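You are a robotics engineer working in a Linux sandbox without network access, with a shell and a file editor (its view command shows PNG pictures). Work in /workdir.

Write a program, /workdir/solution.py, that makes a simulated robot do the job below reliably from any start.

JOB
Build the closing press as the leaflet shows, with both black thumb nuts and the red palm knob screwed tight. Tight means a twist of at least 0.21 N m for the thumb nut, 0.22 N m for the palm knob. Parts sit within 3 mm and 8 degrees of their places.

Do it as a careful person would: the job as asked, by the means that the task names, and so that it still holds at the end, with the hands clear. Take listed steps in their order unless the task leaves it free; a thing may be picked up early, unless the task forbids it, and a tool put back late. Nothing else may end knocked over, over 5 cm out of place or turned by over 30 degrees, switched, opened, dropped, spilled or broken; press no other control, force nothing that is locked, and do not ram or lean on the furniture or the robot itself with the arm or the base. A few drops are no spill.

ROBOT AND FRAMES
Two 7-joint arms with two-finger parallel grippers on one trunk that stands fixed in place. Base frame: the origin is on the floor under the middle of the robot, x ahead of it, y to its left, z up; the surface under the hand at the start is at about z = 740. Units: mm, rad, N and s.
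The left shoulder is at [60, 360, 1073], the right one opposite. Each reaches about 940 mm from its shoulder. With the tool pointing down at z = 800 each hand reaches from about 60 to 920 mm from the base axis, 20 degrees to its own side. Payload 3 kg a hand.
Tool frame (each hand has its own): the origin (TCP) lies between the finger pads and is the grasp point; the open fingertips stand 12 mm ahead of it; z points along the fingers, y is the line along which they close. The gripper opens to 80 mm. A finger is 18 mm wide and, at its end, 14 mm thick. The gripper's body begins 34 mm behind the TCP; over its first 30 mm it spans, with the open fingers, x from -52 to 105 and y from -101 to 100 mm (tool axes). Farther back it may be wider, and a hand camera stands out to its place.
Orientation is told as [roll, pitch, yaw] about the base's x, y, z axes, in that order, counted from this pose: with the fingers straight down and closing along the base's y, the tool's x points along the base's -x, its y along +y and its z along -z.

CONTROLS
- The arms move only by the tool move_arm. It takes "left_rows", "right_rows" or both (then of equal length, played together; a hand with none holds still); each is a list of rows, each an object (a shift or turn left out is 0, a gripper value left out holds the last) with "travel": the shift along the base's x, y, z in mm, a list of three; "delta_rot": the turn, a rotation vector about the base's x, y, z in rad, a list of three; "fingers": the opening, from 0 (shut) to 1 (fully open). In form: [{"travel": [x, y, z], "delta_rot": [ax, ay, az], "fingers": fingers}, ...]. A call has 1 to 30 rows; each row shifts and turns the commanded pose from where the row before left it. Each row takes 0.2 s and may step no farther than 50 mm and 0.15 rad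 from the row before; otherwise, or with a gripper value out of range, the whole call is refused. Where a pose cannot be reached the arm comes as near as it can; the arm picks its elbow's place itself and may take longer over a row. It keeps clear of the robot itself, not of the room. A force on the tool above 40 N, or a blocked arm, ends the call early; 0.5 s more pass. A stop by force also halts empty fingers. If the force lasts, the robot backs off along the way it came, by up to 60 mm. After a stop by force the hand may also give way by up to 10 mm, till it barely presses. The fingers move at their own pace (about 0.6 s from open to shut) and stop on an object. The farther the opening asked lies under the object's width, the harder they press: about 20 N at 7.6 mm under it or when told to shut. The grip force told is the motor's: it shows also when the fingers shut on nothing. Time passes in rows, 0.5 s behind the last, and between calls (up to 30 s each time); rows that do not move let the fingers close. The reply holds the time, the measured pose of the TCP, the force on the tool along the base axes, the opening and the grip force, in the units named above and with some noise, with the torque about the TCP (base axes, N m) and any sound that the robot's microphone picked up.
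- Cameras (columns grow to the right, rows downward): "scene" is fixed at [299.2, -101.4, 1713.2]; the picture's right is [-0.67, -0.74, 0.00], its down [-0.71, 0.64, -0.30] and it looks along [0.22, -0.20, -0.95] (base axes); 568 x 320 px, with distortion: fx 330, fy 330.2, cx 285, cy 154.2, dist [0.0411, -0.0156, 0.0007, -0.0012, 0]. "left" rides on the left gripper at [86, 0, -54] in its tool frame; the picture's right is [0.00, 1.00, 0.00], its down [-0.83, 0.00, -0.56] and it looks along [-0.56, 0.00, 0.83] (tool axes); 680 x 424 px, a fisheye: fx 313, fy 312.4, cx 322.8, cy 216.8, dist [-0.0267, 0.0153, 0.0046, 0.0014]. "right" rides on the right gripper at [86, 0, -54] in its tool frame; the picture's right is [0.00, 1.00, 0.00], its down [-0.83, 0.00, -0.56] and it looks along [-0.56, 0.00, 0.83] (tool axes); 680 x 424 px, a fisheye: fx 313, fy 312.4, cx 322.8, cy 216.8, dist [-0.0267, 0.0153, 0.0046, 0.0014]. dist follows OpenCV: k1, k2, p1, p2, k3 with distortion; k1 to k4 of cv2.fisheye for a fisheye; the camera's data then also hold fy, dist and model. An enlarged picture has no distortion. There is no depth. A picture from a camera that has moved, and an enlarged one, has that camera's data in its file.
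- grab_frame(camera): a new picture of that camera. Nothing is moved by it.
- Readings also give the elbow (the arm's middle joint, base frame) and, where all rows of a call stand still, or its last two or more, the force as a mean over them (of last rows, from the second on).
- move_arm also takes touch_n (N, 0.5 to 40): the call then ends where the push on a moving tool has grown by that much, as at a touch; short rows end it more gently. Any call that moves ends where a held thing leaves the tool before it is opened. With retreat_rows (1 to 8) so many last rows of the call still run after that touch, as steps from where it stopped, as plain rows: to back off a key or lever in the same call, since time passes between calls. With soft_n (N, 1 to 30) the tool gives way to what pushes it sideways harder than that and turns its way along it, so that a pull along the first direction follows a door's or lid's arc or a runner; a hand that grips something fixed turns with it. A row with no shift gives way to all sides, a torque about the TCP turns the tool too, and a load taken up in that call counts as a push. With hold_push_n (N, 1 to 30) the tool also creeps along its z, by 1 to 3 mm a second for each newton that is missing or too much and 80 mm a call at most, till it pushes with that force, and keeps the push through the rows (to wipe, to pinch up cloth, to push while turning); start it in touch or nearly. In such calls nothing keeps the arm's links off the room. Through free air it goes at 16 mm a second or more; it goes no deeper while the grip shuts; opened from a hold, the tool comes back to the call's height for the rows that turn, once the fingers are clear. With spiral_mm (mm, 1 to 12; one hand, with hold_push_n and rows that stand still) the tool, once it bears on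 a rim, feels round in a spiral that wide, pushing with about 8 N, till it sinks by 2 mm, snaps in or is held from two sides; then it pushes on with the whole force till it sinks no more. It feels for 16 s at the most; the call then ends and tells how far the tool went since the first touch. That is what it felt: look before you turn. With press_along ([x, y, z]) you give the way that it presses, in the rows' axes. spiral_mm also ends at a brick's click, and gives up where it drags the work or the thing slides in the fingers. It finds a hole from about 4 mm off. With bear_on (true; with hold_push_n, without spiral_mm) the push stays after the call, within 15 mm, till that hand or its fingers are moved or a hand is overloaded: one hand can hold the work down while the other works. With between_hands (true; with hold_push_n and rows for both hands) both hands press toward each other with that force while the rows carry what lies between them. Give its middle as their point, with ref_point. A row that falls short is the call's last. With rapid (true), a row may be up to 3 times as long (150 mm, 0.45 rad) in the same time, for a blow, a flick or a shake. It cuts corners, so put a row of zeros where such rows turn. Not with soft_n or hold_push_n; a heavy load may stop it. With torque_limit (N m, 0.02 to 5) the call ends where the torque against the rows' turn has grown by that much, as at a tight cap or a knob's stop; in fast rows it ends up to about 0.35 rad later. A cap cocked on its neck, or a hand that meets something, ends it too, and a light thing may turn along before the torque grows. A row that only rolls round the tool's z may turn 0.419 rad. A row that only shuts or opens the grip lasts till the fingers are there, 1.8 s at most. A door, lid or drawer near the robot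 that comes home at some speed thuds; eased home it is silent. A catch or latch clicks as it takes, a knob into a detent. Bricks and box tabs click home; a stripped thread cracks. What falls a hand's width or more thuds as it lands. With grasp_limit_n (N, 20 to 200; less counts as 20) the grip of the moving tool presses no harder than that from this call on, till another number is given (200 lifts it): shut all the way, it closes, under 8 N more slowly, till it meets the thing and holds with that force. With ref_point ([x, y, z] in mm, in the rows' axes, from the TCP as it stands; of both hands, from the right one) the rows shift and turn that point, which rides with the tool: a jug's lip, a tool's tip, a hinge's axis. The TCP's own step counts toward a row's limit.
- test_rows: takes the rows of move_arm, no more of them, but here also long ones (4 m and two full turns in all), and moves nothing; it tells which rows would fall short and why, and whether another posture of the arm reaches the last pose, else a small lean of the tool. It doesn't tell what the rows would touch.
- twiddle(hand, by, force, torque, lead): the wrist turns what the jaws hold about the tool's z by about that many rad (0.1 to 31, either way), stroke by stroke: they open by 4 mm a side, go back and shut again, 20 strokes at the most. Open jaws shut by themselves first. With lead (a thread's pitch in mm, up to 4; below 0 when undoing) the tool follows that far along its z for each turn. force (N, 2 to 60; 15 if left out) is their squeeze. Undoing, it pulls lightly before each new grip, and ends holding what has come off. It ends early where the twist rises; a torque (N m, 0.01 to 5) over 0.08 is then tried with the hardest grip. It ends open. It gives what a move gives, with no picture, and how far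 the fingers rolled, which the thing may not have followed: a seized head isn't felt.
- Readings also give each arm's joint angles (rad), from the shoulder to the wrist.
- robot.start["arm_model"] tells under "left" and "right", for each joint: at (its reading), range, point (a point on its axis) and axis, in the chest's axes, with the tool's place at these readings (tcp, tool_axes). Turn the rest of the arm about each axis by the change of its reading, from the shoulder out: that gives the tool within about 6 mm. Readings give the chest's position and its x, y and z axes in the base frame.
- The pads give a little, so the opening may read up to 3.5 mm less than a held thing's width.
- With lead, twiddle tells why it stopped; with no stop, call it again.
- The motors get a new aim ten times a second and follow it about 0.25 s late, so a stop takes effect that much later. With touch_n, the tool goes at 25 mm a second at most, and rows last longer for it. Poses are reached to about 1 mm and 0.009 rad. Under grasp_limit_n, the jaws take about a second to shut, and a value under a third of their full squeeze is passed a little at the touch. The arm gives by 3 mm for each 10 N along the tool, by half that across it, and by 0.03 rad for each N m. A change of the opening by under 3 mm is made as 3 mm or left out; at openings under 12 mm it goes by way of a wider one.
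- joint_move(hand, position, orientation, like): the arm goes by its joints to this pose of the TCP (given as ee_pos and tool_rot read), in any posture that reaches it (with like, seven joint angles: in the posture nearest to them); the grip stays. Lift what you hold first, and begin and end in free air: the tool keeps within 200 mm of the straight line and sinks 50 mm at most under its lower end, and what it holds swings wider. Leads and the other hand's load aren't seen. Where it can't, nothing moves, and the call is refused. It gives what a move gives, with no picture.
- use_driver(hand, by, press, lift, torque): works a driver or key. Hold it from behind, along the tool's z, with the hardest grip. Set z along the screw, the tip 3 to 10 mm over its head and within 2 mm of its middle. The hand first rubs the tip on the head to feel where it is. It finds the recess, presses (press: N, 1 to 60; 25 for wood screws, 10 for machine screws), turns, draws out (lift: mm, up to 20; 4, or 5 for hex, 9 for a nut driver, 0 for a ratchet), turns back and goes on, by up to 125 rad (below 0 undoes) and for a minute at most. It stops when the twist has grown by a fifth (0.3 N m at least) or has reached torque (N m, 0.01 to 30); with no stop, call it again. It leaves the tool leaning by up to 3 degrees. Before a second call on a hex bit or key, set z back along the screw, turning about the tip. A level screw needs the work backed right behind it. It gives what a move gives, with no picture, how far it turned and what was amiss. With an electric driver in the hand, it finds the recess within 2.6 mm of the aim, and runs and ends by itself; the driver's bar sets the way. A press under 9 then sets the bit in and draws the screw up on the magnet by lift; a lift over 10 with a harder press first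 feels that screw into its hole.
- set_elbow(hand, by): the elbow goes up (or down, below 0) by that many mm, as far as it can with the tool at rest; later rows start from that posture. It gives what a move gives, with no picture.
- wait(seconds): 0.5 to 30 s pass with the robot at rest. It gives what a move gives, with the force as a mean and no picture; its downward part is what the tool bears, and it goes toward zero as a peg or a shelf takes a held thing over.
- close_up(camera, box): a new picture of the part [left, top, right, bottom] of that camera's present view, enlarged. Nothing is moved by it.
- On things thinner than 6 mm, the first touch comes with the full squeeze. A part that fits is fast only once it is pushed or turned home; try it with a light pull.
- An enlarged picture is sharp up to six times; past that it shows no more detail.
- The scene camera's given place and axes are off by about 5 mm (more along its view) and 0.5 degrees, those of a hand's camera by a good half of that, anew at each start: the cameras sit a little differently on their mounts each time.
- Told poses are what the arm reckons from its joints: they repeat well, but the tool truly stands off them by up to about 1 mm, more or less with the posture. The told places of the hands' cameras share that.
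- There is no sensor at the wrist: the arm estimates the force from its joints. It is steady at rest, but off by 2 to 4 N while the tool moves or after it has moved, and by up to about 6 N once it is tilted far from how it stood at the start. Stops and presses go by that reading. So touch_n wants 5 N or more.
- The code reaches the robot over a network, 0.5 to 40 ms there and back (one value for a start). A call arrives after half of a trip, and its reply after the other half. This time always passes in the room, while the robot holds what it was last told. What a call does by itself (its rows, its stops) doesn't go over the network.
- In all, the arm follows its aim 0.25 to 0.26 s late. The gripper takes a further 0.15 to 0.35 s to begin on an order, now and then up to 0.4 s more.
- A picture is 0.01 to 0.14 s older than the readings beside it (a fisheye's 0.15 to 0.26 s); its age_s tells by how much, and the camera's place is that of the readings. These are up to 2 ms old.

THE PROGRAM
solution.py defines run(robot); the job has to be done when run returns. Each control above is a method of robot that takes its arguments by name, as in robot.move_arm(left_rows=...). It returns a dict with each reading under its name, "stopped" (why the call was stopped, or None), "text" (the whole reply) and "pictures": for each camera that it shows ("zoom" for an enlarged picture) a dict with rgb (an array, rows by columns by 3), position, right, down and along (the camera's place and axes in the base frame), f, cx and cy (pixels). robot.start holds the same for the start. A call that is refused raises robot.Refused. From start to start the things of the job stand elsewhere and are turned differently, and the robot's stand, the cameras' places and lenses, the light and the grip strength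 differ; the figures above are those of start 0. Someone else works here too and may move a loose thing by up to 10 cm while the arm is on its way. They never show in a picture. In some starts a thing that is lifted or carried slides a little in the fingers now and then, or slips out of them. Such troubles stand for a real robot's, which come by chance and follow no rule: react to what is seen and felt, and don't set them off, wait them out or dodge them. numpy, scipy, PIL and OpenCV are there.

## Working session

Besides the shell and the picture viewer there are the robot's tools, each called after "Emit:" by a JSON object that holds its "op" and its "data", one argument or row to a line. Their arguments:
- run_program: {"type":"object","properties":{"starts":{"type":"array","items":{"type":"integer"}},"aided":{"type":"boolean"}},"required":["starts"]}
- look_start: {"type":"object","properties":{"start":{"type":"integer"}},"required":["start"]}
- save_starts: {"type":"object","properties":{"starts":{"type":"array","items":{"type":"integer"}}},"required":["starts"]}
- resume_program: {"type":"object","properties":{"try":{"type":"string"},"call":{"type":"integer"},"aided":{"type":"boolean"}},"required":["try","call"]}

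Start 0 reads:
time_s: 0.0
left_ee_pos: [596.3, -11.4, 1044.9]
left_tool_rot: [0.0, 0.0, 0.0]
left_ft_force: [0.0, 0.0, 0.0]
left_torque: [0.0, 0.0, 0.0]
left_opening: 80.0
left_grip_force: 0.0
left_joint angles: [0.503, 0.34, 0.119, 1.681, -0.044, 1.124, 0.632]
left_elbow: [215.2, 263.9, 1343.9]
right_ee_pos: [384.2, -505.0, 1049.1]
right_tool_rot: [0.0, 0.0, 0.0]
right_ft_force: [0.0, 0.0, 0.0]
right_torque: [0.0, 0.0, 0.0]
right_opening: 80.0
right_grip_force: 0.0
right_joint angles: [-0.463, -0.583, 0.04, 2.691, 0.026, 1.033, -0.442]
right_elbow: [-33.0, -310.1, 1382.0]
chest position: [-0.1, 0.1, 1073.2]
chest axes: [[1.0, 0.0, 0.0], [0.0, 1.0, 0.0], [0.0, 0.0, 1.0]]
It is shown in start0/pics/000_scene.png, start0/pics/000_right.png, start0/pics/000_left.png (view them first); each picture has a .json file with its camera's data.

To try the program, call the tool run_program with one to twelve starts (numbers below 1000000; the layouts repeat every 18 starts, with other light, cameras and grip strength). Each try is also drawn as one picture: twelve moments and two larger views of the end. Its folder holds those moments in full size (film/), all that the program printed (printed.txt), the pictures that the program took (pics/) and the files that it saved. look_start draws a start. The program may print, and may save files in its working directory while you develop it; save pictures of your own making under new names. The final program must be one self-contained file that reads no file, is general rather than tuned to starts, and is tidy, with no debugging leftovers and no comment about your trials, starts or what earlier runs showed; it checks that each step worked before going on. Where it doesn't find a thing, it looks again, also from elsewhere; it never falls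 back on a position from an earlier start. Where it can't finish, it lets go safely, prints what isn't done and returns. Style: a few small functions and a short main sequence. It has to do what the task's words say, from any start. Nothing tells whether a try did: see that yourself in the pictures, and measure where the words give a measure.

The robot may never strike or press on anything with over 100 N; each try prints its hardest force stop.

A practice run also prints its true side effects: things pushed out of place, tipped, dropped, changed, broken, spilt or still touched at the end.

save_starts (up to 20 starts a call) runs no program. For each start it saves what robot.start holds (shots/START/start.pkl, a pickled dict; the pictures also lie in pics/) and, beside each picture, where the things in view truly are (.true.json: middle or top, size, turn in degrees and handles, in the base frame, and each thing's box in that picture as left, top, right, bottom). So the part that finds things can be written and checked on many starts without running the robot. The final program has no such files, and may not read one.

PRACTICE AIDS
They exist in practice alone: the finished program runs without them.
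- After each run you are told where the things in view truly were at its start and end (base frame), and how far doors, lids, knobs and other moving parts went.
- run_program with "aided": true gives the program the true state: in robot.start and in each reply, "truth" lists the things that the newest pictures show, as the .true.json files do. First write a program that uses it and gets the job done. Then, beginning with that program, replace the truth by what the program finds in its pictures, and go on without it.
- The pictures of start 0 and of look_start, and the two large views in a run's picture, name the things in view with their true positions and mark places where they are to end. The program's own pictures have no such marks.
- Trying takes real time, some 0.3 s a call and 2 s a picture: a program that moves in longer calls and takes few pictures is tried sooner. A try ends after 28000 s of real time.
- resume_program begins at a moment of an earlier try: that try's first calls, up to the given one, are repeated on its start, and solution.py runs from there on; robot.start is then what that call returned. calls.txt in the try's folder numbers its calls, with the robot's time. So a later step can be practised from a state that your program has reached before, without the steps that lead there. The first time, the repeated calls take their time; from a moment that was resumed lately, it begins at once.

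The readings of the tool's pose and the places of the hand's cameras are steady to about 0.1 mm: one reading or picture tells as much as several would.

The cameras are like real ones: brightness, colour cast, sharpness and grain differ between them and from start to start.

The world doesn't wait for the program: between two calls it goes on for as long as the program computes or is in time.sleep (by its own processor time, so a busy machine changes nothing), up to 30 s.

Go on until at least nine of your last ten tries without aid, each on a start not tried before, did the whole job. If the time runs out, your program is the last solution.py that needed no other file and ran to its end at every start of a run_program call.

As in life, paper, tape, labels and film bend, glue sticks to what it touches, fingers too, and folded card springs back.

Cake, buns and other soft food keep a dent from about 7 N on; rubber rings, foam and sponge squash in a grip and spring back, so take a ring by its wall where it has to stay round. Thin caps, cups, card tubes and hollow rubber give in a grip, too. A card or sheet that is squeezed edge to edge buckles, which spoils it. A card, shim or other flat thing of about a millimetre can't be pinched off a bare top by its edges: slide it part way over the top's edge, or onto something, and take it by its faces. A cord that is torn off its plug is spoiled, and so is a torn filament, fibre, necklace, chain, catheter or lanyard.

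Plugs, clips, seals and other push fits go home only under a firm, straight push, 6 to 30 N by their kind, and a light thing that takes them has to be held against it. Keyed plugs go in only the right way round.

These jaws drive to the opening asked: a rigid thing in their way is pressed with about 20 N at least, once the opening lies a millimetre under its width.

```bash
cd /workdir; ls -laR . | head -50; for f in start0/pics/*.json; do echo $f; cat $f; echo; done; nproc; free -g; python3 -c "import cv2, scipy, numpy; print(cv2.__version__, scipy.__version__, numpy.__version__)"
```

```text
.:
total 16
drwxr-xr-x  4 agent agent 4096 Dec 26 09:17 .
drwxr-xr-x 22 root  root  4096 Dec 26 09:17 ..
drwxr-xr-x  2 agent agent 4096 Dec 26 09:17 pics
drwxr-xr-x  3 agent agent 4096 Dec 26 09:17 start0

./pics:
total 8
drwxr-xr-x 2 agent agent 4096 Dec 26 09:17 .
drwxr-xr-x 4 agent agent 4096 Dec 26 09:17 ..

./start0:
total 12
drwxr-xr-x 3 agent agent 4096 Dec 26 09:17 .
drwxr-xr-x 4 agent agent 4096 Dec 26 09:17 ..
drwxr-xr-x 2 agent agent 4096 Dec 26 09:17 pics

./start0/pics:
total 1204
drwxr-xr-x 2 agent agent   4096 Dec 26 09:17 .
drwxr-xr-x 3 agent agent   4096 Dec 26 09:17 ..
-rw-r--r-- 1 agent agent    270 Jan  1  1970 000_left.json
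-rw-r--r-- 1 agent agent 473919 Jan  1  1970 000_left.png
-rw-r--r-- 1 agent agent    269 Jan  1  1970 000_right.json
-rw-r--r-- 1 agent agent 426899 Jan  1  1970 000_right.png
-rw-r--r-- 1 agent agent    276 Jan  1  1970 000_scene.json
-rw-r--r-- 1 agent agent 304771 Jan  1  1970 000_scene.png
start0/pics/000_left.json
{"position": [510.1, -10.3, 1098.3], "right": [0.0005, 1.0, -0.0013], "down": [0.8273, 0.0003, 0.5618], "along": [0.5618, -0.0013, -0.8273], "f": 313.0, "cx": 322.8, "cy": 216.8, "fy": 312.4, "dist": [-0.0267, 0.0153, 0.0046, 0.0014], "model": "fisheye", "age_s": 0.247}
start0/pics/000_right.json
{"position": [297.9, -504.8, 1103.9], "right": [0.001, 1.0, -0.0007], "down": [0.8272, -0.0005, 0.562], "along": [0.562, -0.0012, -0.8272], "f": 313.0, "cx": 322.8, "cy": 216.8, "fy": 312.4, "dist": [-0.0267, 0.0153, 0.0046, 0.0014], "model": "fisheye", "age_s": 0.229}
start0/pics/000_scene.json
{"position": [299.2, -101.4, 1713.2], "right": [-0.6714, -0.7411, 0.0], "down": [-0.7076, 0.641, -0.2973], "along": [0.2203, -0.1996, -0.9548], "f": 330.0, "cx": 285.0, "cy": 154.2, "fy": 330.2, "dist": [0.0411, -0.0156, 0.0007, -0.0012, 0], "model": "radial", "age_s": 0.099}
2
               total        used        free      shared  buff/cache   available
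Mem:               3           0           3           0           0           3
Swap:              0           0           0
4.12.0 1.16.1 2.3.5
```

View /workdir/start0/pics/000_scene.png

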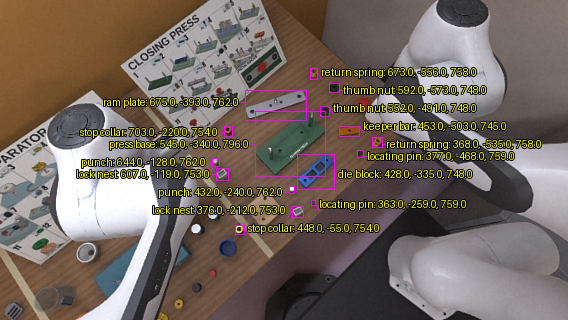

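View /workdir/start0/pics/000_right.png

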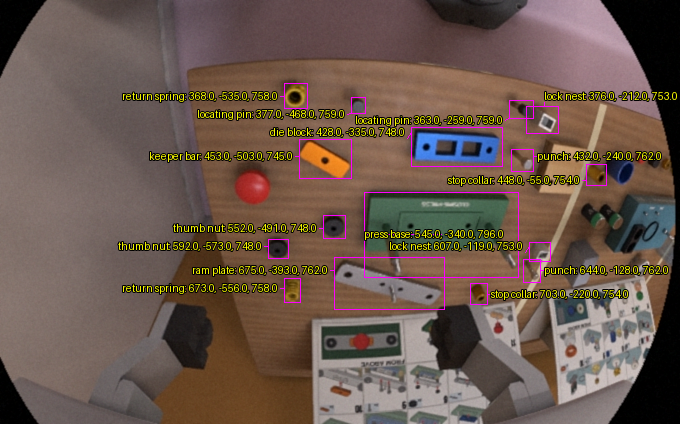

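View /workdir/start0/pics/000_left.png

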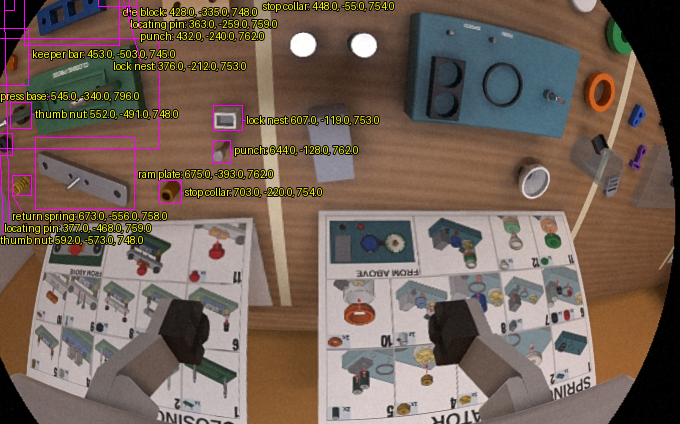

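Emit:
{"op": "save_starts", "data": {
  "starts": [0,1,2,3,4,5,6,7,8,9,10,11,12,13,14,15,16,17]
}}

```text
shots/0: start.pkl, pics/000_scene.true.json, pics/000_right.true.json, pics/000_left.true.json
shots/1: start.pkl, pics/000_scene.true.json, pics/000_right.true.json, pics/000_left.true.json
shots/2: start.pkl, pics/000_scene.true.json, pics/000_right.true.json, pics/000_left.true.json
shots/3: start.pkl, pics/000_scene.true.json, pics/000_right.true.json, pics/000_left.true.json
shots/4: start.pkl, pics/000_scene.true.json, pics/000_right.true.json, pics/000_left.true.json
shots/5: start.pkl, pics/000_scene.true.json, pics/000_right.true.json, pics/000_left.true.json
shots/6: start.pkl, pics/000_scene.true.json, pics/000_right.true.json, pics/000_left.true.json
shots/7: start.pkl, pics/000_scene.true.json, pics/000_right.true.json, pics/000_left.true.json
shots/8: start.pkl, pics/000_scene.true.json, pics/000_right.true.json, pics/000_left.true.json
shots/9: start.pkl, pics/000_scene.true.json, pics/000_right.true.json, pics/000_left.true.json
shots/10: start.pkl, pics/000_scene.true.json, pics/000_right.true.json, pics/000_left.true.json
shots/11: start.pkl, pics/000_scene.true.json, pics/000_right.true.json, pics/000_left.true.json
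shots/12: start.pkl, pics/000_scene.true.json, pics/000_right.true.json, pics/000_left.true.json
shots/13: start.pkl, pics/000_scene.true.json, pics/000_right.true.json, pics/000_left.true.json
shots/14: start.pkl, pics/000_scene.true.json, pics/000_right.true.json, pics/000_left.true.json
shots/15: start.pkl, pics/000_scene.true.json, pics/000_right.true.json, pics/000_left.true.json
shots/16: start.pkl, pics/000_scene.true.json, pics/000_right.true.json, pics/000_left.true.json
shots/17: start.pkl, pics/000_scene.true.json, pics/000_right.true.json, pics/000_left.true.json
```

Emit:
{"op": "look_start", "data": {
  "start": 1
}}

```text
time_s: 0.0
left_ee_pos: [516.5, -29.9, 1019.2]
left_tool_rot: [-0.002, 0.0, 0.002]
left_ft_force: [0.0, 0.0, 0.0]
left_torque: [0.0, 0.0, 0.0]
left_opening: 79.9
left_grip_force: 0.2
left_joint angles: [0.625, 0.206, 0.086, 1.941, -0.021, 0.995, 0.723]
left_elbow: [174.0, 269.1, 1364.9]
right_ee_pos: [397.1, -417.1, 1009.8]
right_tool_rot: [0.0, 0.0, 0.0]
right_ft_force: [0.0, 0.0, 0.0]
right_torque: [0.0, 0.0, 0.0]
right_opening: 79.9
right_grip_force: 0.1
right_joint angles: [-0.206, -0.572, 0.04, 2.793, 0.026, 0.92, -0.188]
right_elbow: [-38.9, -336.0, 1383.0]
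chest position: [-0.1, -0.3, 1073.0]
chest axes: [[1.0, 0.0, 0.0], [0.0, 1.0, 0.0], [0.0, 0.0, 1.0]]
pictures: runs/002_start1/pics/000_scene.png, runs/002_start1/pics/000_right.png, runs/002_start1/pics/000_left.png
```

```bash
cd /workdir; ls -R shots/0 runs; cat shots/0/pics/000_scene.true.json; echo; python3 -c "
import pickle
d=pickle.load(open('shots/0/start.pkl','rb'))
for k,v in d.items():
    if k=='pictures':
        for c,p in v.items(): print(c,{a:(b if a!='rgb' else b.shape) for a,b in p.items()})
    else: print(k,v)
"
```

```text
runs:
002_start1

runs/002_start1:
pics

runs/002_start1/pics:
000_left.json
000_left.png
000_right.json
000_right.png
000_scene.json
000_scene.png

shots/0:
pics
start.pkl

shots/0/pics:
000_left.json
000_left.png
000_left.true.json
000_right.json
000_right.png
000_right.true.json
000_scene.json
000_scene.png
000_scene.true.json
{"time_s": 0.0, "things": [{"name": "press base", "centre": [545.0, -340.0, 796.0], "size": [210.0, 90.0, 112.0], "yaw": -90.0, "tilt": 0, "foot_top_z": [740.0, 852.0], "box": [255, 111, 325, 176]}, {"name": "die block", "centre": [428.0, -335.0, 748.0], "size": [116.0, 36.0, 16.0], "yaw": -89.0, "tilt": 0, "foot_top_z": [740.0, 756.0], "box": [297, 154, 334, 189]}, {"name": "ram plate", "centre": [675.0, -393.0, 762.0], "size": [196.0, 40.0, 44.0], "yaw": 68.0, "tilt": 0, "foot_top_z": [740.0, 784.0], "box": [245, 90, 306, 120]}, {"name": "keeper bar", "centre": [453.0, -503.0, 745.0], "size": [62.0, 24.0, 10.0], "yaw": 58.0, "tilt": 0, "foot_top_z": [740.0, 750.0], "box": [339, 126, 359, 136]}, {"name": "lock nest", "centre": [607.0, -119.0, 753.0], "size": [26.0, 19.0, 27.0], "yaw": -95.0, "tilt": 0, "foot_top_z": [740.0, 767.0], "box": [216, 168, 228, 180]}, {"name": "locating pin", "centre": [363.0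, -259.0, 759.0], "size": [14.0, 14.0, 38.0], "yaw": 102.0, "tilt": 0, "foot_top_z": [740.0, 778.0], "box": [311, 200, 315, 205]}, {"name": "punch", "centre": [432.0, -240.0, 762.0], "size": [14.0, 14.0, 44.0], "yaw": -140.0, "tilt": 0, "foot_top_z": [740.0, 784.0], "box": [289, 186, 294, 193]}, {"name": "stop collar", "centre": [448.0, -55.0, 754.0], "size": [22.0, 21.0, 28.0], "yaw": -39.0, "tilt": 0, "foot_top_z": [740.0, 768.0], "box": [235, 225, 244, 234]}, {"name": "return spring", "centre": [673.0, -556.0, 758.0], "size": [22.0, 21.0, 36.0], "yaw": 37.0, "tilt": 0, "foot_top_z": [740.0, 776.0], "box": [310, 68, 317, 79]}, {"name": "lock nest", "centre": [376.0, -212.0, 753.0], "size": [26.0, 19.0, 27.0], "yaw": 76.0, "tilt": 0, "foot_top_z": [740.0, 767.0], "box": [292, 206, 303, 217]}, {"name": "locating pin", "centre": [377.0, -468.0, 759.0], "size": [14.0, 14.0, 38.0], "yaw": -27.0, "tilt": 0, "foot_top_z": [740.0, 778.0], "box": [357, 150, 363, 157]}, {"name": "punch", "centre": [644.0, -128.0, 762.0], "size": [14.0, 14.0, 44.0], "yaw": 6.0, "tilt": 0, "foot_top_z": [740.0, 784.0], "box": [212, 158, 219, 166]}, {"name": "stop collar", "centre": [703.0, -220.0, 754.0], "size": [22.0, 21.0, 28.0], "yaw": -42.0, "tilt": 0, "foot_top_z": [740.0, 768.0], "box": [224, 126, 232, 136]}, {"name": "return spring", "centre": [368.0, -535.0, 758.0], "size": [22.0, 21.0, 36.0], "yaw": 134.0, "tilt": 0, "foot_top_z": [740.0, 776.0], "box": [372, 137, 382, 147]}, {"name": "thumb nut", "centre": [552.0, -491.0, 748.0], "size": [30.0, 30.0, 16.0], "yaw": -154.0, "tilt": 0, "foot_top_z": [740.0, 756.0], "box": [320, 106, 329, 116]}, {"name": "thumb nut", "centre": [592.0, -573.0, 748.0], "size": [30.0, 30.0, 16.0], "yaw": 82.0, "tilt": 0, "foot_top_z": [740.0, 756.0], "box": [329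, 83, 339, 92]}]}
stopped None
text time_s: 0.0
left_ee_pos: [596.3, -11.4, 1044.9]
left_tool_rot: [0.0, 0.0, 0.0]
left_ft_force: [0.0, 0.0, 0.0]
left_torque: [0.0, 0.0, 0.0]
left_opening: 80.0
left_grip_force: 0.0
left_joint angles: [0.503, 0.34, 0.119, 1.681, -0.044, 1.124, 0.632]
left_elbow: [215.2, 263.9, 1343.9]
right_ee_pos: [384.2, -505.0, 1049.1]
right_tool_rot: [0.0, 0.0, 0.0]
right_ft_force: [0.0, 0.0, 0.0]
right_torque: [0.0, 0.0, 0.0]
right_opening: 80.0
right_grip_force: 0.0
right_joint angles: [-0.463, -0.583, 0.04, 2.691, 0.026, 1.033, -0.442]
right_elbow: [-33.0, -310.1, 1382.0]
chest position: [-0.1, 0.1, 1073.2]
chest axes: [[1.0, 0.0, 0.0], [0.0, 1.0, 0.0], [0.0, 0.0, 1.0]]
time_s 0.0
left_ee_pos [596.3, -11.4, 1044.9]
left_tool_rot [0.0, 0.0, 0.0]
left_ft_force [0.0, 0.0, 0.0]
left_torque [0.0, 0.0, 0.0]
left_opening 80.0
left_grip_force 0.0
left_joint angles [0.503, 0.34, 0.119, 1.681, -0.044, 1.124, 0.632]
left_elbow [215.2, 263.9, 1343.9]
right_ee_pos [384.2, -505.0, 1049.1]
right_tool_rot [0.0, 0.0, 0.0]
right_ft_force [0.0, 0.0, 0.0]
right_torque [0.0, 0.0, 0.0]
right_opening 80.0
right_grip_force 0.0
right_joint angles [-0.463, -0.583, 0.04, 2.691, 0.026, 1.033, -0.442]
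right_elbow [-33.0, -310.1, 1382.0]
chest position [-0.1, 0.1, 1073.2]
chest axes [[1.0, 0.0, 0.0], [0.0, 1.0, 0.0], [0.0, 0.0, 1.0]]
scene {'position': array([ 299.2, -101.4, 1713.2]), 'right': array([-0.6714, -0.7411,  0.    ]), 'down': array([-0.7076,  0.641 , -0.2973]), 'along': array([ 0.2203, -0.1996, -0.9548]), 'f': 330.0, 'cx': 285.0, 'cy': 154.2, 'fy': 330.2, 'dist': array([ 0.0411, -0.0156,  0.0007, -0.0012,  0.    ]), 'model': 'radial', 'age_s': 0.099, 'rgb': (320, 568, 3)}
right {'position': array([ 297.9, -504.8, 1103.9]), 'right': array([ 1.e-03,  1.e+00, -7.e-04]), 'down': array([ 8.272e-01, -5.000e-04,  5.620e-01]), 'along': array([ 0.562 , -0.0012, -0.8272]), 'f': 313.0, 'cx': 322.8, 'cy': 216.8, 'fy': 312.4, 'dist': array([-0.0267,  0.0153,  0.0046,  0.0014]), 'model': 'fisheye', 'age_s': 0.229, 'rgb': (424, 680, 3)}
left {'position': array([ 510.1,  -10.3, 1098.3]), 'right': array([ 5.0e-04,  1.0e+00, -1.3e-03]), 'down': array([8.273e-01, 3.000e-04, 5.618e-01]), 'along': array([ 0.5618, -0.0013, -0.8273]), 'f': 313.0, 'cx': 322.8, 'cy': 216.8, 'fy': 312.4, 'dist': array([-0.0267,  0.0153,  0.0046,  0.0014]), 'model': 'fisheye', 'age_s': 0.247, 'rgb': (424, 680, 3)}
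arm_model {'left': {'at': [0.50196, 0.34016, 0.11868, 1.6804, -0.04363, 1.12364, 0.63251], 'range': [[-2.86234, 2.86234], [-1.72788, 1.72788], [-2.86234, 2.86234], [0.10472, 3.03687], [-2.86234, 2.86234], [-0.57596, 3.12414], [-3.64774, 2.07694]], 'point': [[60.0, 360.0, 0.0], [60.0, 360.0, 0.0], [152.4, 309.3, 297.9], [215.4, 263.6, 270.6], [525.5, 40.6, 178.8], [525.5, 40.6, 178.8], [596.5, -11.4, 71.8]], 'axis': [[0.0, 0.0, -1.0], [0.4811, 0.8767, 0.0], [-0.2925, 0.1605, -0.9427], [0.5755, 0.8168, -0.0395], [-0.7271, 0.5332, 0.4325], [0.5913, 0.8064, -0.0001], [0.0002, 0.0, 1.0]], 'slides': [False, False, False, False, False, False, False], 'tcp': [596.4, -11.4, -28.2], 'tool_axes': [[-1.0, 0.0002, 0.0002], [0.0002, 1.0, 0.0], [-0.0002, 0.0, -1.0]]}, 'right': {'at': [-0.46269, -0.58329, 0.04032, 2.6913, 0.02635, 1.03358, -0.44174], 'range': [[-2.86234, 2.86234], [-1.72788, 1.72788], [-2.86234, 2.86234], [0.10472, 3.03687], [-2.86234, 2.86234], [-0.57596, 3.12414], [-3.64774, 2.07694]], 'point': [[60.0, -360.0, 0.0], [60.0, -360.0, 0.0], [-95.7, -282.3, 263.8], [-32.7, -310.1, 309.2], [304.5, -467.4, 183.4], [304.5, -467.4, 183.4], [384.0, -505.0, 76.3]], 'axis': [[0.0, 0.0, 1.0], [0.4463, 0.8949, 0.0], [-0.4928, 0.2458, 0.8347], [0.4159, 0.9091, -0.0222], [0.7763, -0.3676, -0.5121], [0.4283, 0.9037, 0.0005], [-0.0001, 0.0006, -1.0]], 'slides': [False, False, False, False, False, False, False], 'tcp': [384.0, -505.0, -23.7], 'tool_axes': [[-1.0, 0.0008, 0.0001], [0.0008, 1.0, 0.0006], [-0.0001, 0.0006, -1.0]]}}
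```

View /workdir/runs/002_start1/pics/000_scene.png

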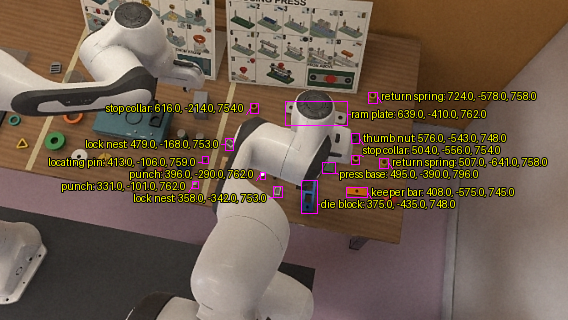

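View /workdir/runs/002_start1/pics/000_right.png

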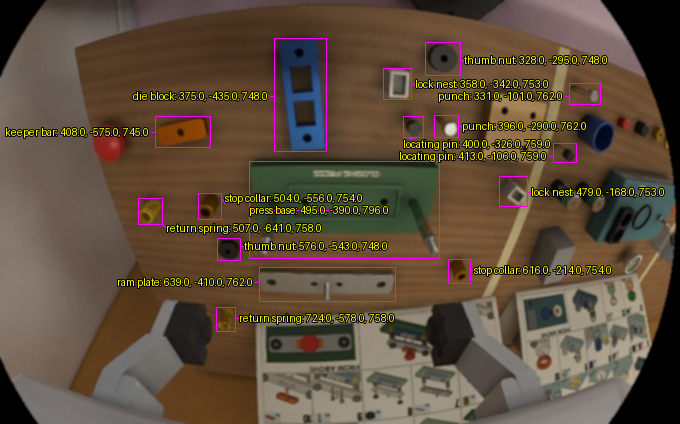

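```bash
cd /workdir; cat > solution.py <<'EOF'
import numpy as np, cv2
from scipy.spatial.transform import Rotation as Rot
def save(n, r, cam):
    p = r['pictures'][cam]
    cv2.imwrite(n+'.png', p['rgb'][:,:,::-1])
    print(n, {k:(v if k!='rgb' else v.shape) for k,v in p.items()})
def run(robot):
    print([a for a in dir(robot) if not a.startswith('_')])
    print(robot.start.get('truth'))
    r = robot.close_up(camera='scene', box=[215,0,380,100]); print(r['text']); save('leaf_scene', r, 'zoom')
    rows=[{'travel':[18,0,2],'delta_rot':[0,-0.05,0]} for i in range(10)]
    r = robot.move_arm(right_rows=rows); print(r['text']); print(r.keys(), r['pictures'].keys())
    r = robot.grab_frame(camera='right'); save('r1', r, 'right'); print(r['text'])
    r = robot.close_up(camera='right', box=[150,50,500,330]); save('z1', r, 'zoom')
EOF
```

```text
(no output)
```

Emit:
{"op": "run_program", "data": {
  "starts": [1],
  "aided": true
}}

```text
start 1: the program ran to its end; ended at 3 s after 4 calls; force stops 0; side effects: none; picture: runs/003_start1/film.png
truly, at the start (base frame, mm): press base middle [495.0, -390.0, 796.0], turned -90.0 degrees; die block middle [375.0, -435.0, 748.0], turned 4.0 degrees; ram plate middle [639.0, -410.0, 762.0], turned -92.0 degrees; keeper bar middle [408.0, -575.0, 745.0], turned -85.0 degrees; lock nest middle [358.0, -342.0, 753.0], turned -179.0 degrees; locating pin middle [400.0, -326.0, 759.0], turned -9.0 degrees; punch middle [331.0, -101.0, 762.0], turned -9.0 degrees; stop collar middle [616.0, -214.0, 754.0], turned 10.0 degrees; return spring middle [507.0, -641.0, 758.0], turned 3.0 degrees; lock nest middle [479.0, -168.0, 753.0], turned 63.0 degrees; locating pin middle [413.0, -106.0, 759.0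], turned 37.0 degrees; punch middle [396.0, -290.0, 762.0], turned -67.0 degrees; stop collar middle [504.0, -556.0, 754.0], turned 87.0 degrees; return spring middle [724.0, -578.0, 758.0], turned 68.0 degrees; thumb nut middle [328.0, -295.0, 748.0], turned 155.0 degrees; thumb nut middle [576.0, -543.0, 748.0], turned 57.0 degrees
truly, at the end (base frame, mm): press base middle [495.0, -390.0, 796.0], turned -90.0 degrees; die block middle [375.0, -435.0, 748.0], turned 4.0 degrees; ram plate middle [639.0, -410.0, 762.0], turned -92.0 degrees; keeper bar middle [408.0, -575.0, 745.0], turned -85.0 degrees; lock nest middle [358.0, -342.0, 753.0], turned -179.0 degrees; locating pin middle [400.0, -326.0, 759.0], turned -9.0 degrees; punch middle [331.0, -101.0, 762.0], turned -9.0 degrees; stop collar middle [616.0, -214.0, 754.0], turned 10.0 degrees; return spring middle [507.0, -641.0, 758.0], turned 3.0 degrees; lock nest middle [479.0, -168.0, 753.0], turned 63.0 degrees; locating pin middle [413.0, -106.0, 759.0], turned 37.0 degrees; punch middle [396.0, -290.0, 762.0], turned -67.0 degrees; stop collar middle [504.0, -556.0, 754.0], turned 87.0 degrees; return spring middle [724.0, -578.0, 758.0], turned 68.0 degrees; thumb nut middle [328.0, -295.0, 748.0], turned 155.0 degrees; thumb nut middle [576.0, -543.0, 748.0], turned 57.0 degrees
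.0, 758.0], 'size': [22.0, 21.0, 36.0], 'yaw': 68.0, 'tilt': 0, 'foot_top_z': [740.0, 776.0]}, {'name': 'thumb nut', 'centre': [328.0, -295.0, 748.0], 'size': [30.0, 30.0, 16.0], 'yaw': 155.0, 'tilt': 0, 'foot_top_z': [740.0, 756.0]}, {'name': 'thumb nut', 'centre': [576.0, -543.0, 748.0], 'size': [30.0, 30.0, 16.0], 'yaw': 57.0, 'tilt': 0, 'foot_top_z': [740.0, 756.0]}]
3.21 times; it has an f, cx and cy of its own
leaf_scene {'position': array([  23.6, -432.9, 2036.7]), 'right': array([ 0.1906, -0.9817,  0.    ]), 'down': array([-0.9247, -0.1796, -0.3356]), 'along': array([ 0.3294,  0.064 , -0.942 ]), 'f': 1410.9, 'cx': 243.7, 'cy': 492.8, 'age_s': 0.124, 'rgb': (319, 568, 3)}
time_s: 2.6
left_ee_pos: [516.3, -29.9, 1019.3]
left_tool_rot: [-0.002, 0.0, 0.002]
left_ft_force: [0.6, -0.4, -0.5]
left_torque: [0.1, 0.2, -0.01]
left_opening: 79.9
left_grip_force: 0.1
left_joint angles: [0.625, 0.206, 0.086, 1.941, -0.021, 0.995, 0.723]
left_elbow: [173.1, 269.0, 1366.0]
right_ee_pos: [577.1, -417.2, 1030.3]
right_tool_rot: [0.002, -0.494, -0.001]
right_ft_force: [0.4, -0.5, -0.4]
right_torque: [-0.25, -0.1, 0.07]
right_opening: 79.9
right_grip_force: 0.0
right_joint angles: [-0.099, -0.178, 0.0, 2.574, 0.187, 0.258, -0.267]
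right_elbow: [85.0, -362.2, 1398.9]
right joints allow a turn about the tool's z of: [2.967, -4.363]
chest position: [-0.3, -0.3, 1073.0]
chest axes: [[1.0, 0.0, 0.0002], [0.0, 1.0, 0.0], [-0.0002, 0.0, 1.0]]
dict_keys(['stopped', 'text', 'time_s', 'left_ee_pos', 'left_tool_rot', 'left_ft_force', 'left_torque', 'left_opening', 'left_grip_force', 'left_joint angles', 'left_elbow', 'right_ee_pos', 'right_tool_rot', 'right_ft_force', 'right_torque', 'right_opening', 'right_grip_force', 'right_joint angles', 'right_elbow', "right joints allow a turn about the tool's z of", 'chest position', 'chest axes', 'truth', 'pictures']) dict_keys([])
r1 {'position': array([ 475.5, -417.4, 1037.8]), 'right': array([-4.0e-04,  1.0e+00,  1.2e-03]), 'down': array([ 0.4624, -0.0009,  0.8867]), 'along': array([ 0.8867,  0.001 , -0.4624]), 'f': 313.0, 'cx': 322.8, 'cy': 216.8, 'fy': 312.4, 'dist': array([-0.0267,  0.0153,  0.0046,  0.0014]), 'model': 'fisheye', 'age_s': 0.226, 'rgb': (424, 680, 3)}
taken
z1 {'position': array([ 475.6, -417.4, 1037.6]), 'right': array([-3.0e-04,  1.0e+00,  1.3e-03]), 'down': array([ 0.4624, -0.001 ,  0.8867]), 'along': array([ 0.8867,  0.0009, -0.4624]), 'f': 474.9, 'cx': 334.3, 'cy': 399.7, 'age_s': 0.223, 'rgb': (680, 680, 3)}
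```

```bash
cd /workdir; find runs/003_start1 -type f | head -50; cat runs/003_start1/calls.txt; head -c 1500 runs/003_start1/printed.txt
```

```text
runs/003_start1/film/01_0s.png
runs/003_start1/film/03_0s.png
runs/003_start1/film/11_3s.png
runs/003_start1/film/07_3s.png
runs/003_start1/film/10_3s.png
runs/003_start1/film/06_3s.png
runs/003_start1/film/02_0s.png
runs/003_start1/film/09_3s.png
runs/003_start1/film/00_0s.png
runs/003_start1/film/04_0s.png
runs/003_start1/film/08_3s.png
runs/003_start1/film/05_0s.png
runs/003_start1/r1.png
runs/003_start1/calls.txt
runs/003_start1/solution.py
runs/003_start1/leaf_scene.png
runs/003_start1/z1.png
runs/003_start1/printed.txt
runs/003_start1/pics/004_zoom.png
runs/003_start1/pics/000_scene.png
runs/003_start1/pics/000_left.json
runs/003_start1/pics/003_right.png
runs/003_start1/pics/000_left.png
runs/003_start1/pics/000_scene.json
runs/003_start1/pics/000_right.png
runs/003_start1/pics/001_zoom.png
runs/003_start1/pics/001_zoom.json
runs/003_start1/pics/004_zoom.json
runs/003_start1/pics/003_right.json
runs/003_start1/pics/000_right.json
runs/003_start1/film.png
1 0.0 s close_up
2 2.6 s move_arm
3 2.6 s grab_frame
4 2.6 s close_up
['Refused', 'start']
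[{'name': 'press base', 'centre': [495.0, -390.0, 796.0], 'size': [210.0, 90.0, 112.0], 'yaw': -90.0, 'tilt': 0, 'foot_top_z': [740.0, 852.0]}, {'name': 'die block', 'centre': [375.0, -435.0, 748.0], 'size': [116.0, 36.0, 16.0], 'yaw': 4.0, 'tilt': 0, 'foot_top_z': [740.0, 756.0]}, {'name': 'ram plate', 'centre': [639.0, -410.0, 762.0], 'size': [196.0, 40.0, 44.0], 'yaw': -92.0, 'tilt': 0, 'foot_top_z': [740.0, 784.0]}, {'name': 'keeper bar', 'centre': [408.0, -575.0, 745.0], 'size': [62.0, 24.0, 10.0], 'yaw': -85.0, 'tilt': 0, 'foot_top_z': [740.0, 750.0]}, {'name': 'lock nest', 'centre': [358.0, -342.0, 753.0], 'size': [26.0, 19.0, 27.0], 'yaw': -179.0, 'tilt': 0, 'foot_top_z': [740.0, 767.0]}, {'name': 'locating pin', 'centre': [400.0, -326.0, 759.0], 'size': [14.0, 14.0, 38.0], 'yaw': -9.0, 'tilt': 0, 'foot_top_z': [740.0, 778.0]}, {'name': 'punch', 'centre': [331.0, -101.0, 762.0], 'size': [14.0, 14.0, 44.0], 'yaw': -9.0, 'tilt': 0, 'foot_top_z': [740.0, 784.0]}, {'name': 'stop collar', 'centre': [616.0, -214.0, 754.0], 'size': [22.0, 21.0, 28.0], 'yaw': 10.0, 'tilt': 0, 'foot_top_z': [740.0, 768.0]}, {'name': 'return spring', 'centre': [507.0, -641.0, 758.0], 'size': [22.0, 21.0, 36.0], 'yaw': 3.0, 'tilt': 0, 'foot_top_z': [740.0, 776.0]}, {'name': 'lock nest', 'centre': [479.0, -168.0, 753.0], 'size': [26.0, 19.0, 27.0], 'yaw': 63.0, 'tilt': 0, 'foot_top_z': [740.0, 767.0]}, {'name': 'locating pin', 'centre': [413.0, -106.0, 759.0], 'size': [14.0, 
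```

View /workdir/runs/003_start1/film.png

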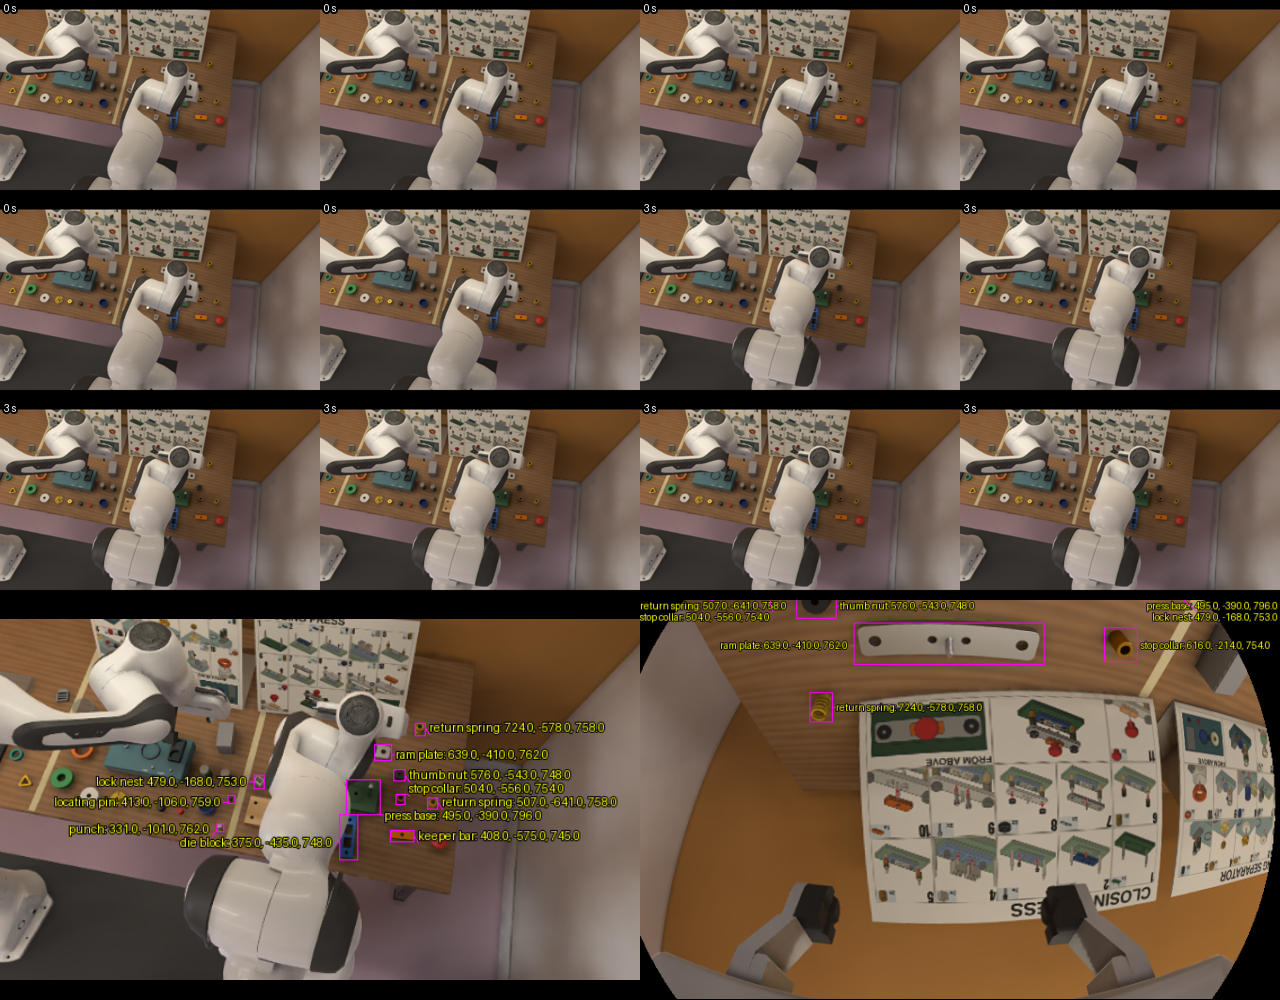

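```bash
cd /workdir; cat > solution.py <<'EOF'
import numpy as np, cv2
def save(n, r, cam):
    p = r['pictures'][cam]
    cv2.imwrite(n+'.png', p['rgb'][::-1,::-1,::-1])
def run(robot):
    rows=[{'travel':[18,0,2],'delta_rot':[0,-0.05,0]} for i in range(10)]
    r = robot.move_arm(right_rows=rows)
    k=0
    for y in (215,150,85):
        for x in (420,320,220):
            r = robot.close_up(camera='right', box=[x-5,y-5,x+115,y+85]); save('p%d'%k, r, 'zoom'); k+=1
EOF
```

```text
(no output)
```

Emit:
{"op": "run_program", "data": {
  "starts": [1]
}}

```text
start 1: the program ran to its end; ended at 3 s after 10 calls; force stops 0; side effects: none; picture: runs/004_start1/film.png
truly, at the start (base frame, mm): press base middle [495.0, -390.0, 796.0], turned -90.0 degrees; die block middle [375.0, -435.0, 748.0], turned 4.0 degrees; ram plate middle [639.0, -410.0, 762.0], turned -92.0 degrees; keeper bar middle [408.0, -575.0, 745.0], turned -85.0 degrees; lock nest middle [358.0, -342.0, 753.0], turned -179.0 degrees; locating pin middle [400.0, -326.0, 759.0], turned -9.0 degrees; punch middle [331.0, -101.0, 762.0], turned -9.0 degrees; stop collar middle [616.0, -214.0, 754.0], turned 10.0 degrees; return spring middle [507.0, -641.0, 758.0], turned 3.0 degrees; lock nest middle [479.0, -168.0, 753.0], turned 63.0 degrees; locating pin middle [413.0, -106.0, 759.0], turned 37.0 degrees; punch middle [396.0, -290.0, 762.0], turned -67.0 degrees; stop collar middle [504.0, -556.0, 754.0], turned 87.0 degrees; return spring middle [724.0, -578.0, 758.0], turned 68.0 degrees; thumb nut middle [328.0, -295.0, 748.0], turned 155.0 degrees; thumb nut middle [576.0, -543.0, 748.0], turned 57.0 degrees
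truly, at the end (base frame, mm): press base middle [495.0, -390.0, 796.0], turned -90.0 degrees; die block middle [375.0, -435.0, 748.0], turned 4.0 degrees; ram plate middle [639.0, -410.0, 762.0], turned -92.0 degrees; keeper bar middle [408.0, -575.0, 745.0], turned -85.0 degrees; lock nest middle [358.0, -342.0, 753.0], turned -179.0 degrees; locating pin middle [400.0, -326.0, 759.0], turned -9.0 degrees; punch middle [331.0, -101.0, 762.0], turned -9.0 degrees; stop collar middle [616.0, -214.0, 754.0], turned 10.0 degrees; return spring middle [507.0, -641.0, 758.0], turned 3.0 degrees; lock nest middle [479.0, -168.0, 753.0], turned 63.0 degrees; locating pin middle [413.0, -106.0, 759.0], turned 37.0 degrees; punch middle [396.0, -290.0, 762.0], turned -67.0 degrees; stop collar middle [504.0, -556.0, 754.0], turned 87.0 degrees; return spring middle [724.0, -578.0, 758.0], turned 68.0 degrees; thumb nut middle [328.0, -295.0, 748.0], turned 155.0 degrees; thumb nut middle [576.0, -543.0, 748.0], turned 57.0 degrees
```

```bash
cd /workdir/runs/004_start1; python3 -c "
import cv2,numpy as np
ims=[cv2.imread('p%d.png'%k) for k in range(9)]
print([i.shape for i in ims])
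for r in range(3): cv2.imwrite('/workdir/pics/leaf_row%d.png'%r,np.hstack(ims[3*r:3*r+3]))
"
```

```text
[(680, 680, 3), (680, 680, 3), (680, 680, 3), (680, 680, 3), (680, 680, 3), (680, 680, 3), (680, 680, 3), (680, 680, 3), (680, 680, 3)]
```

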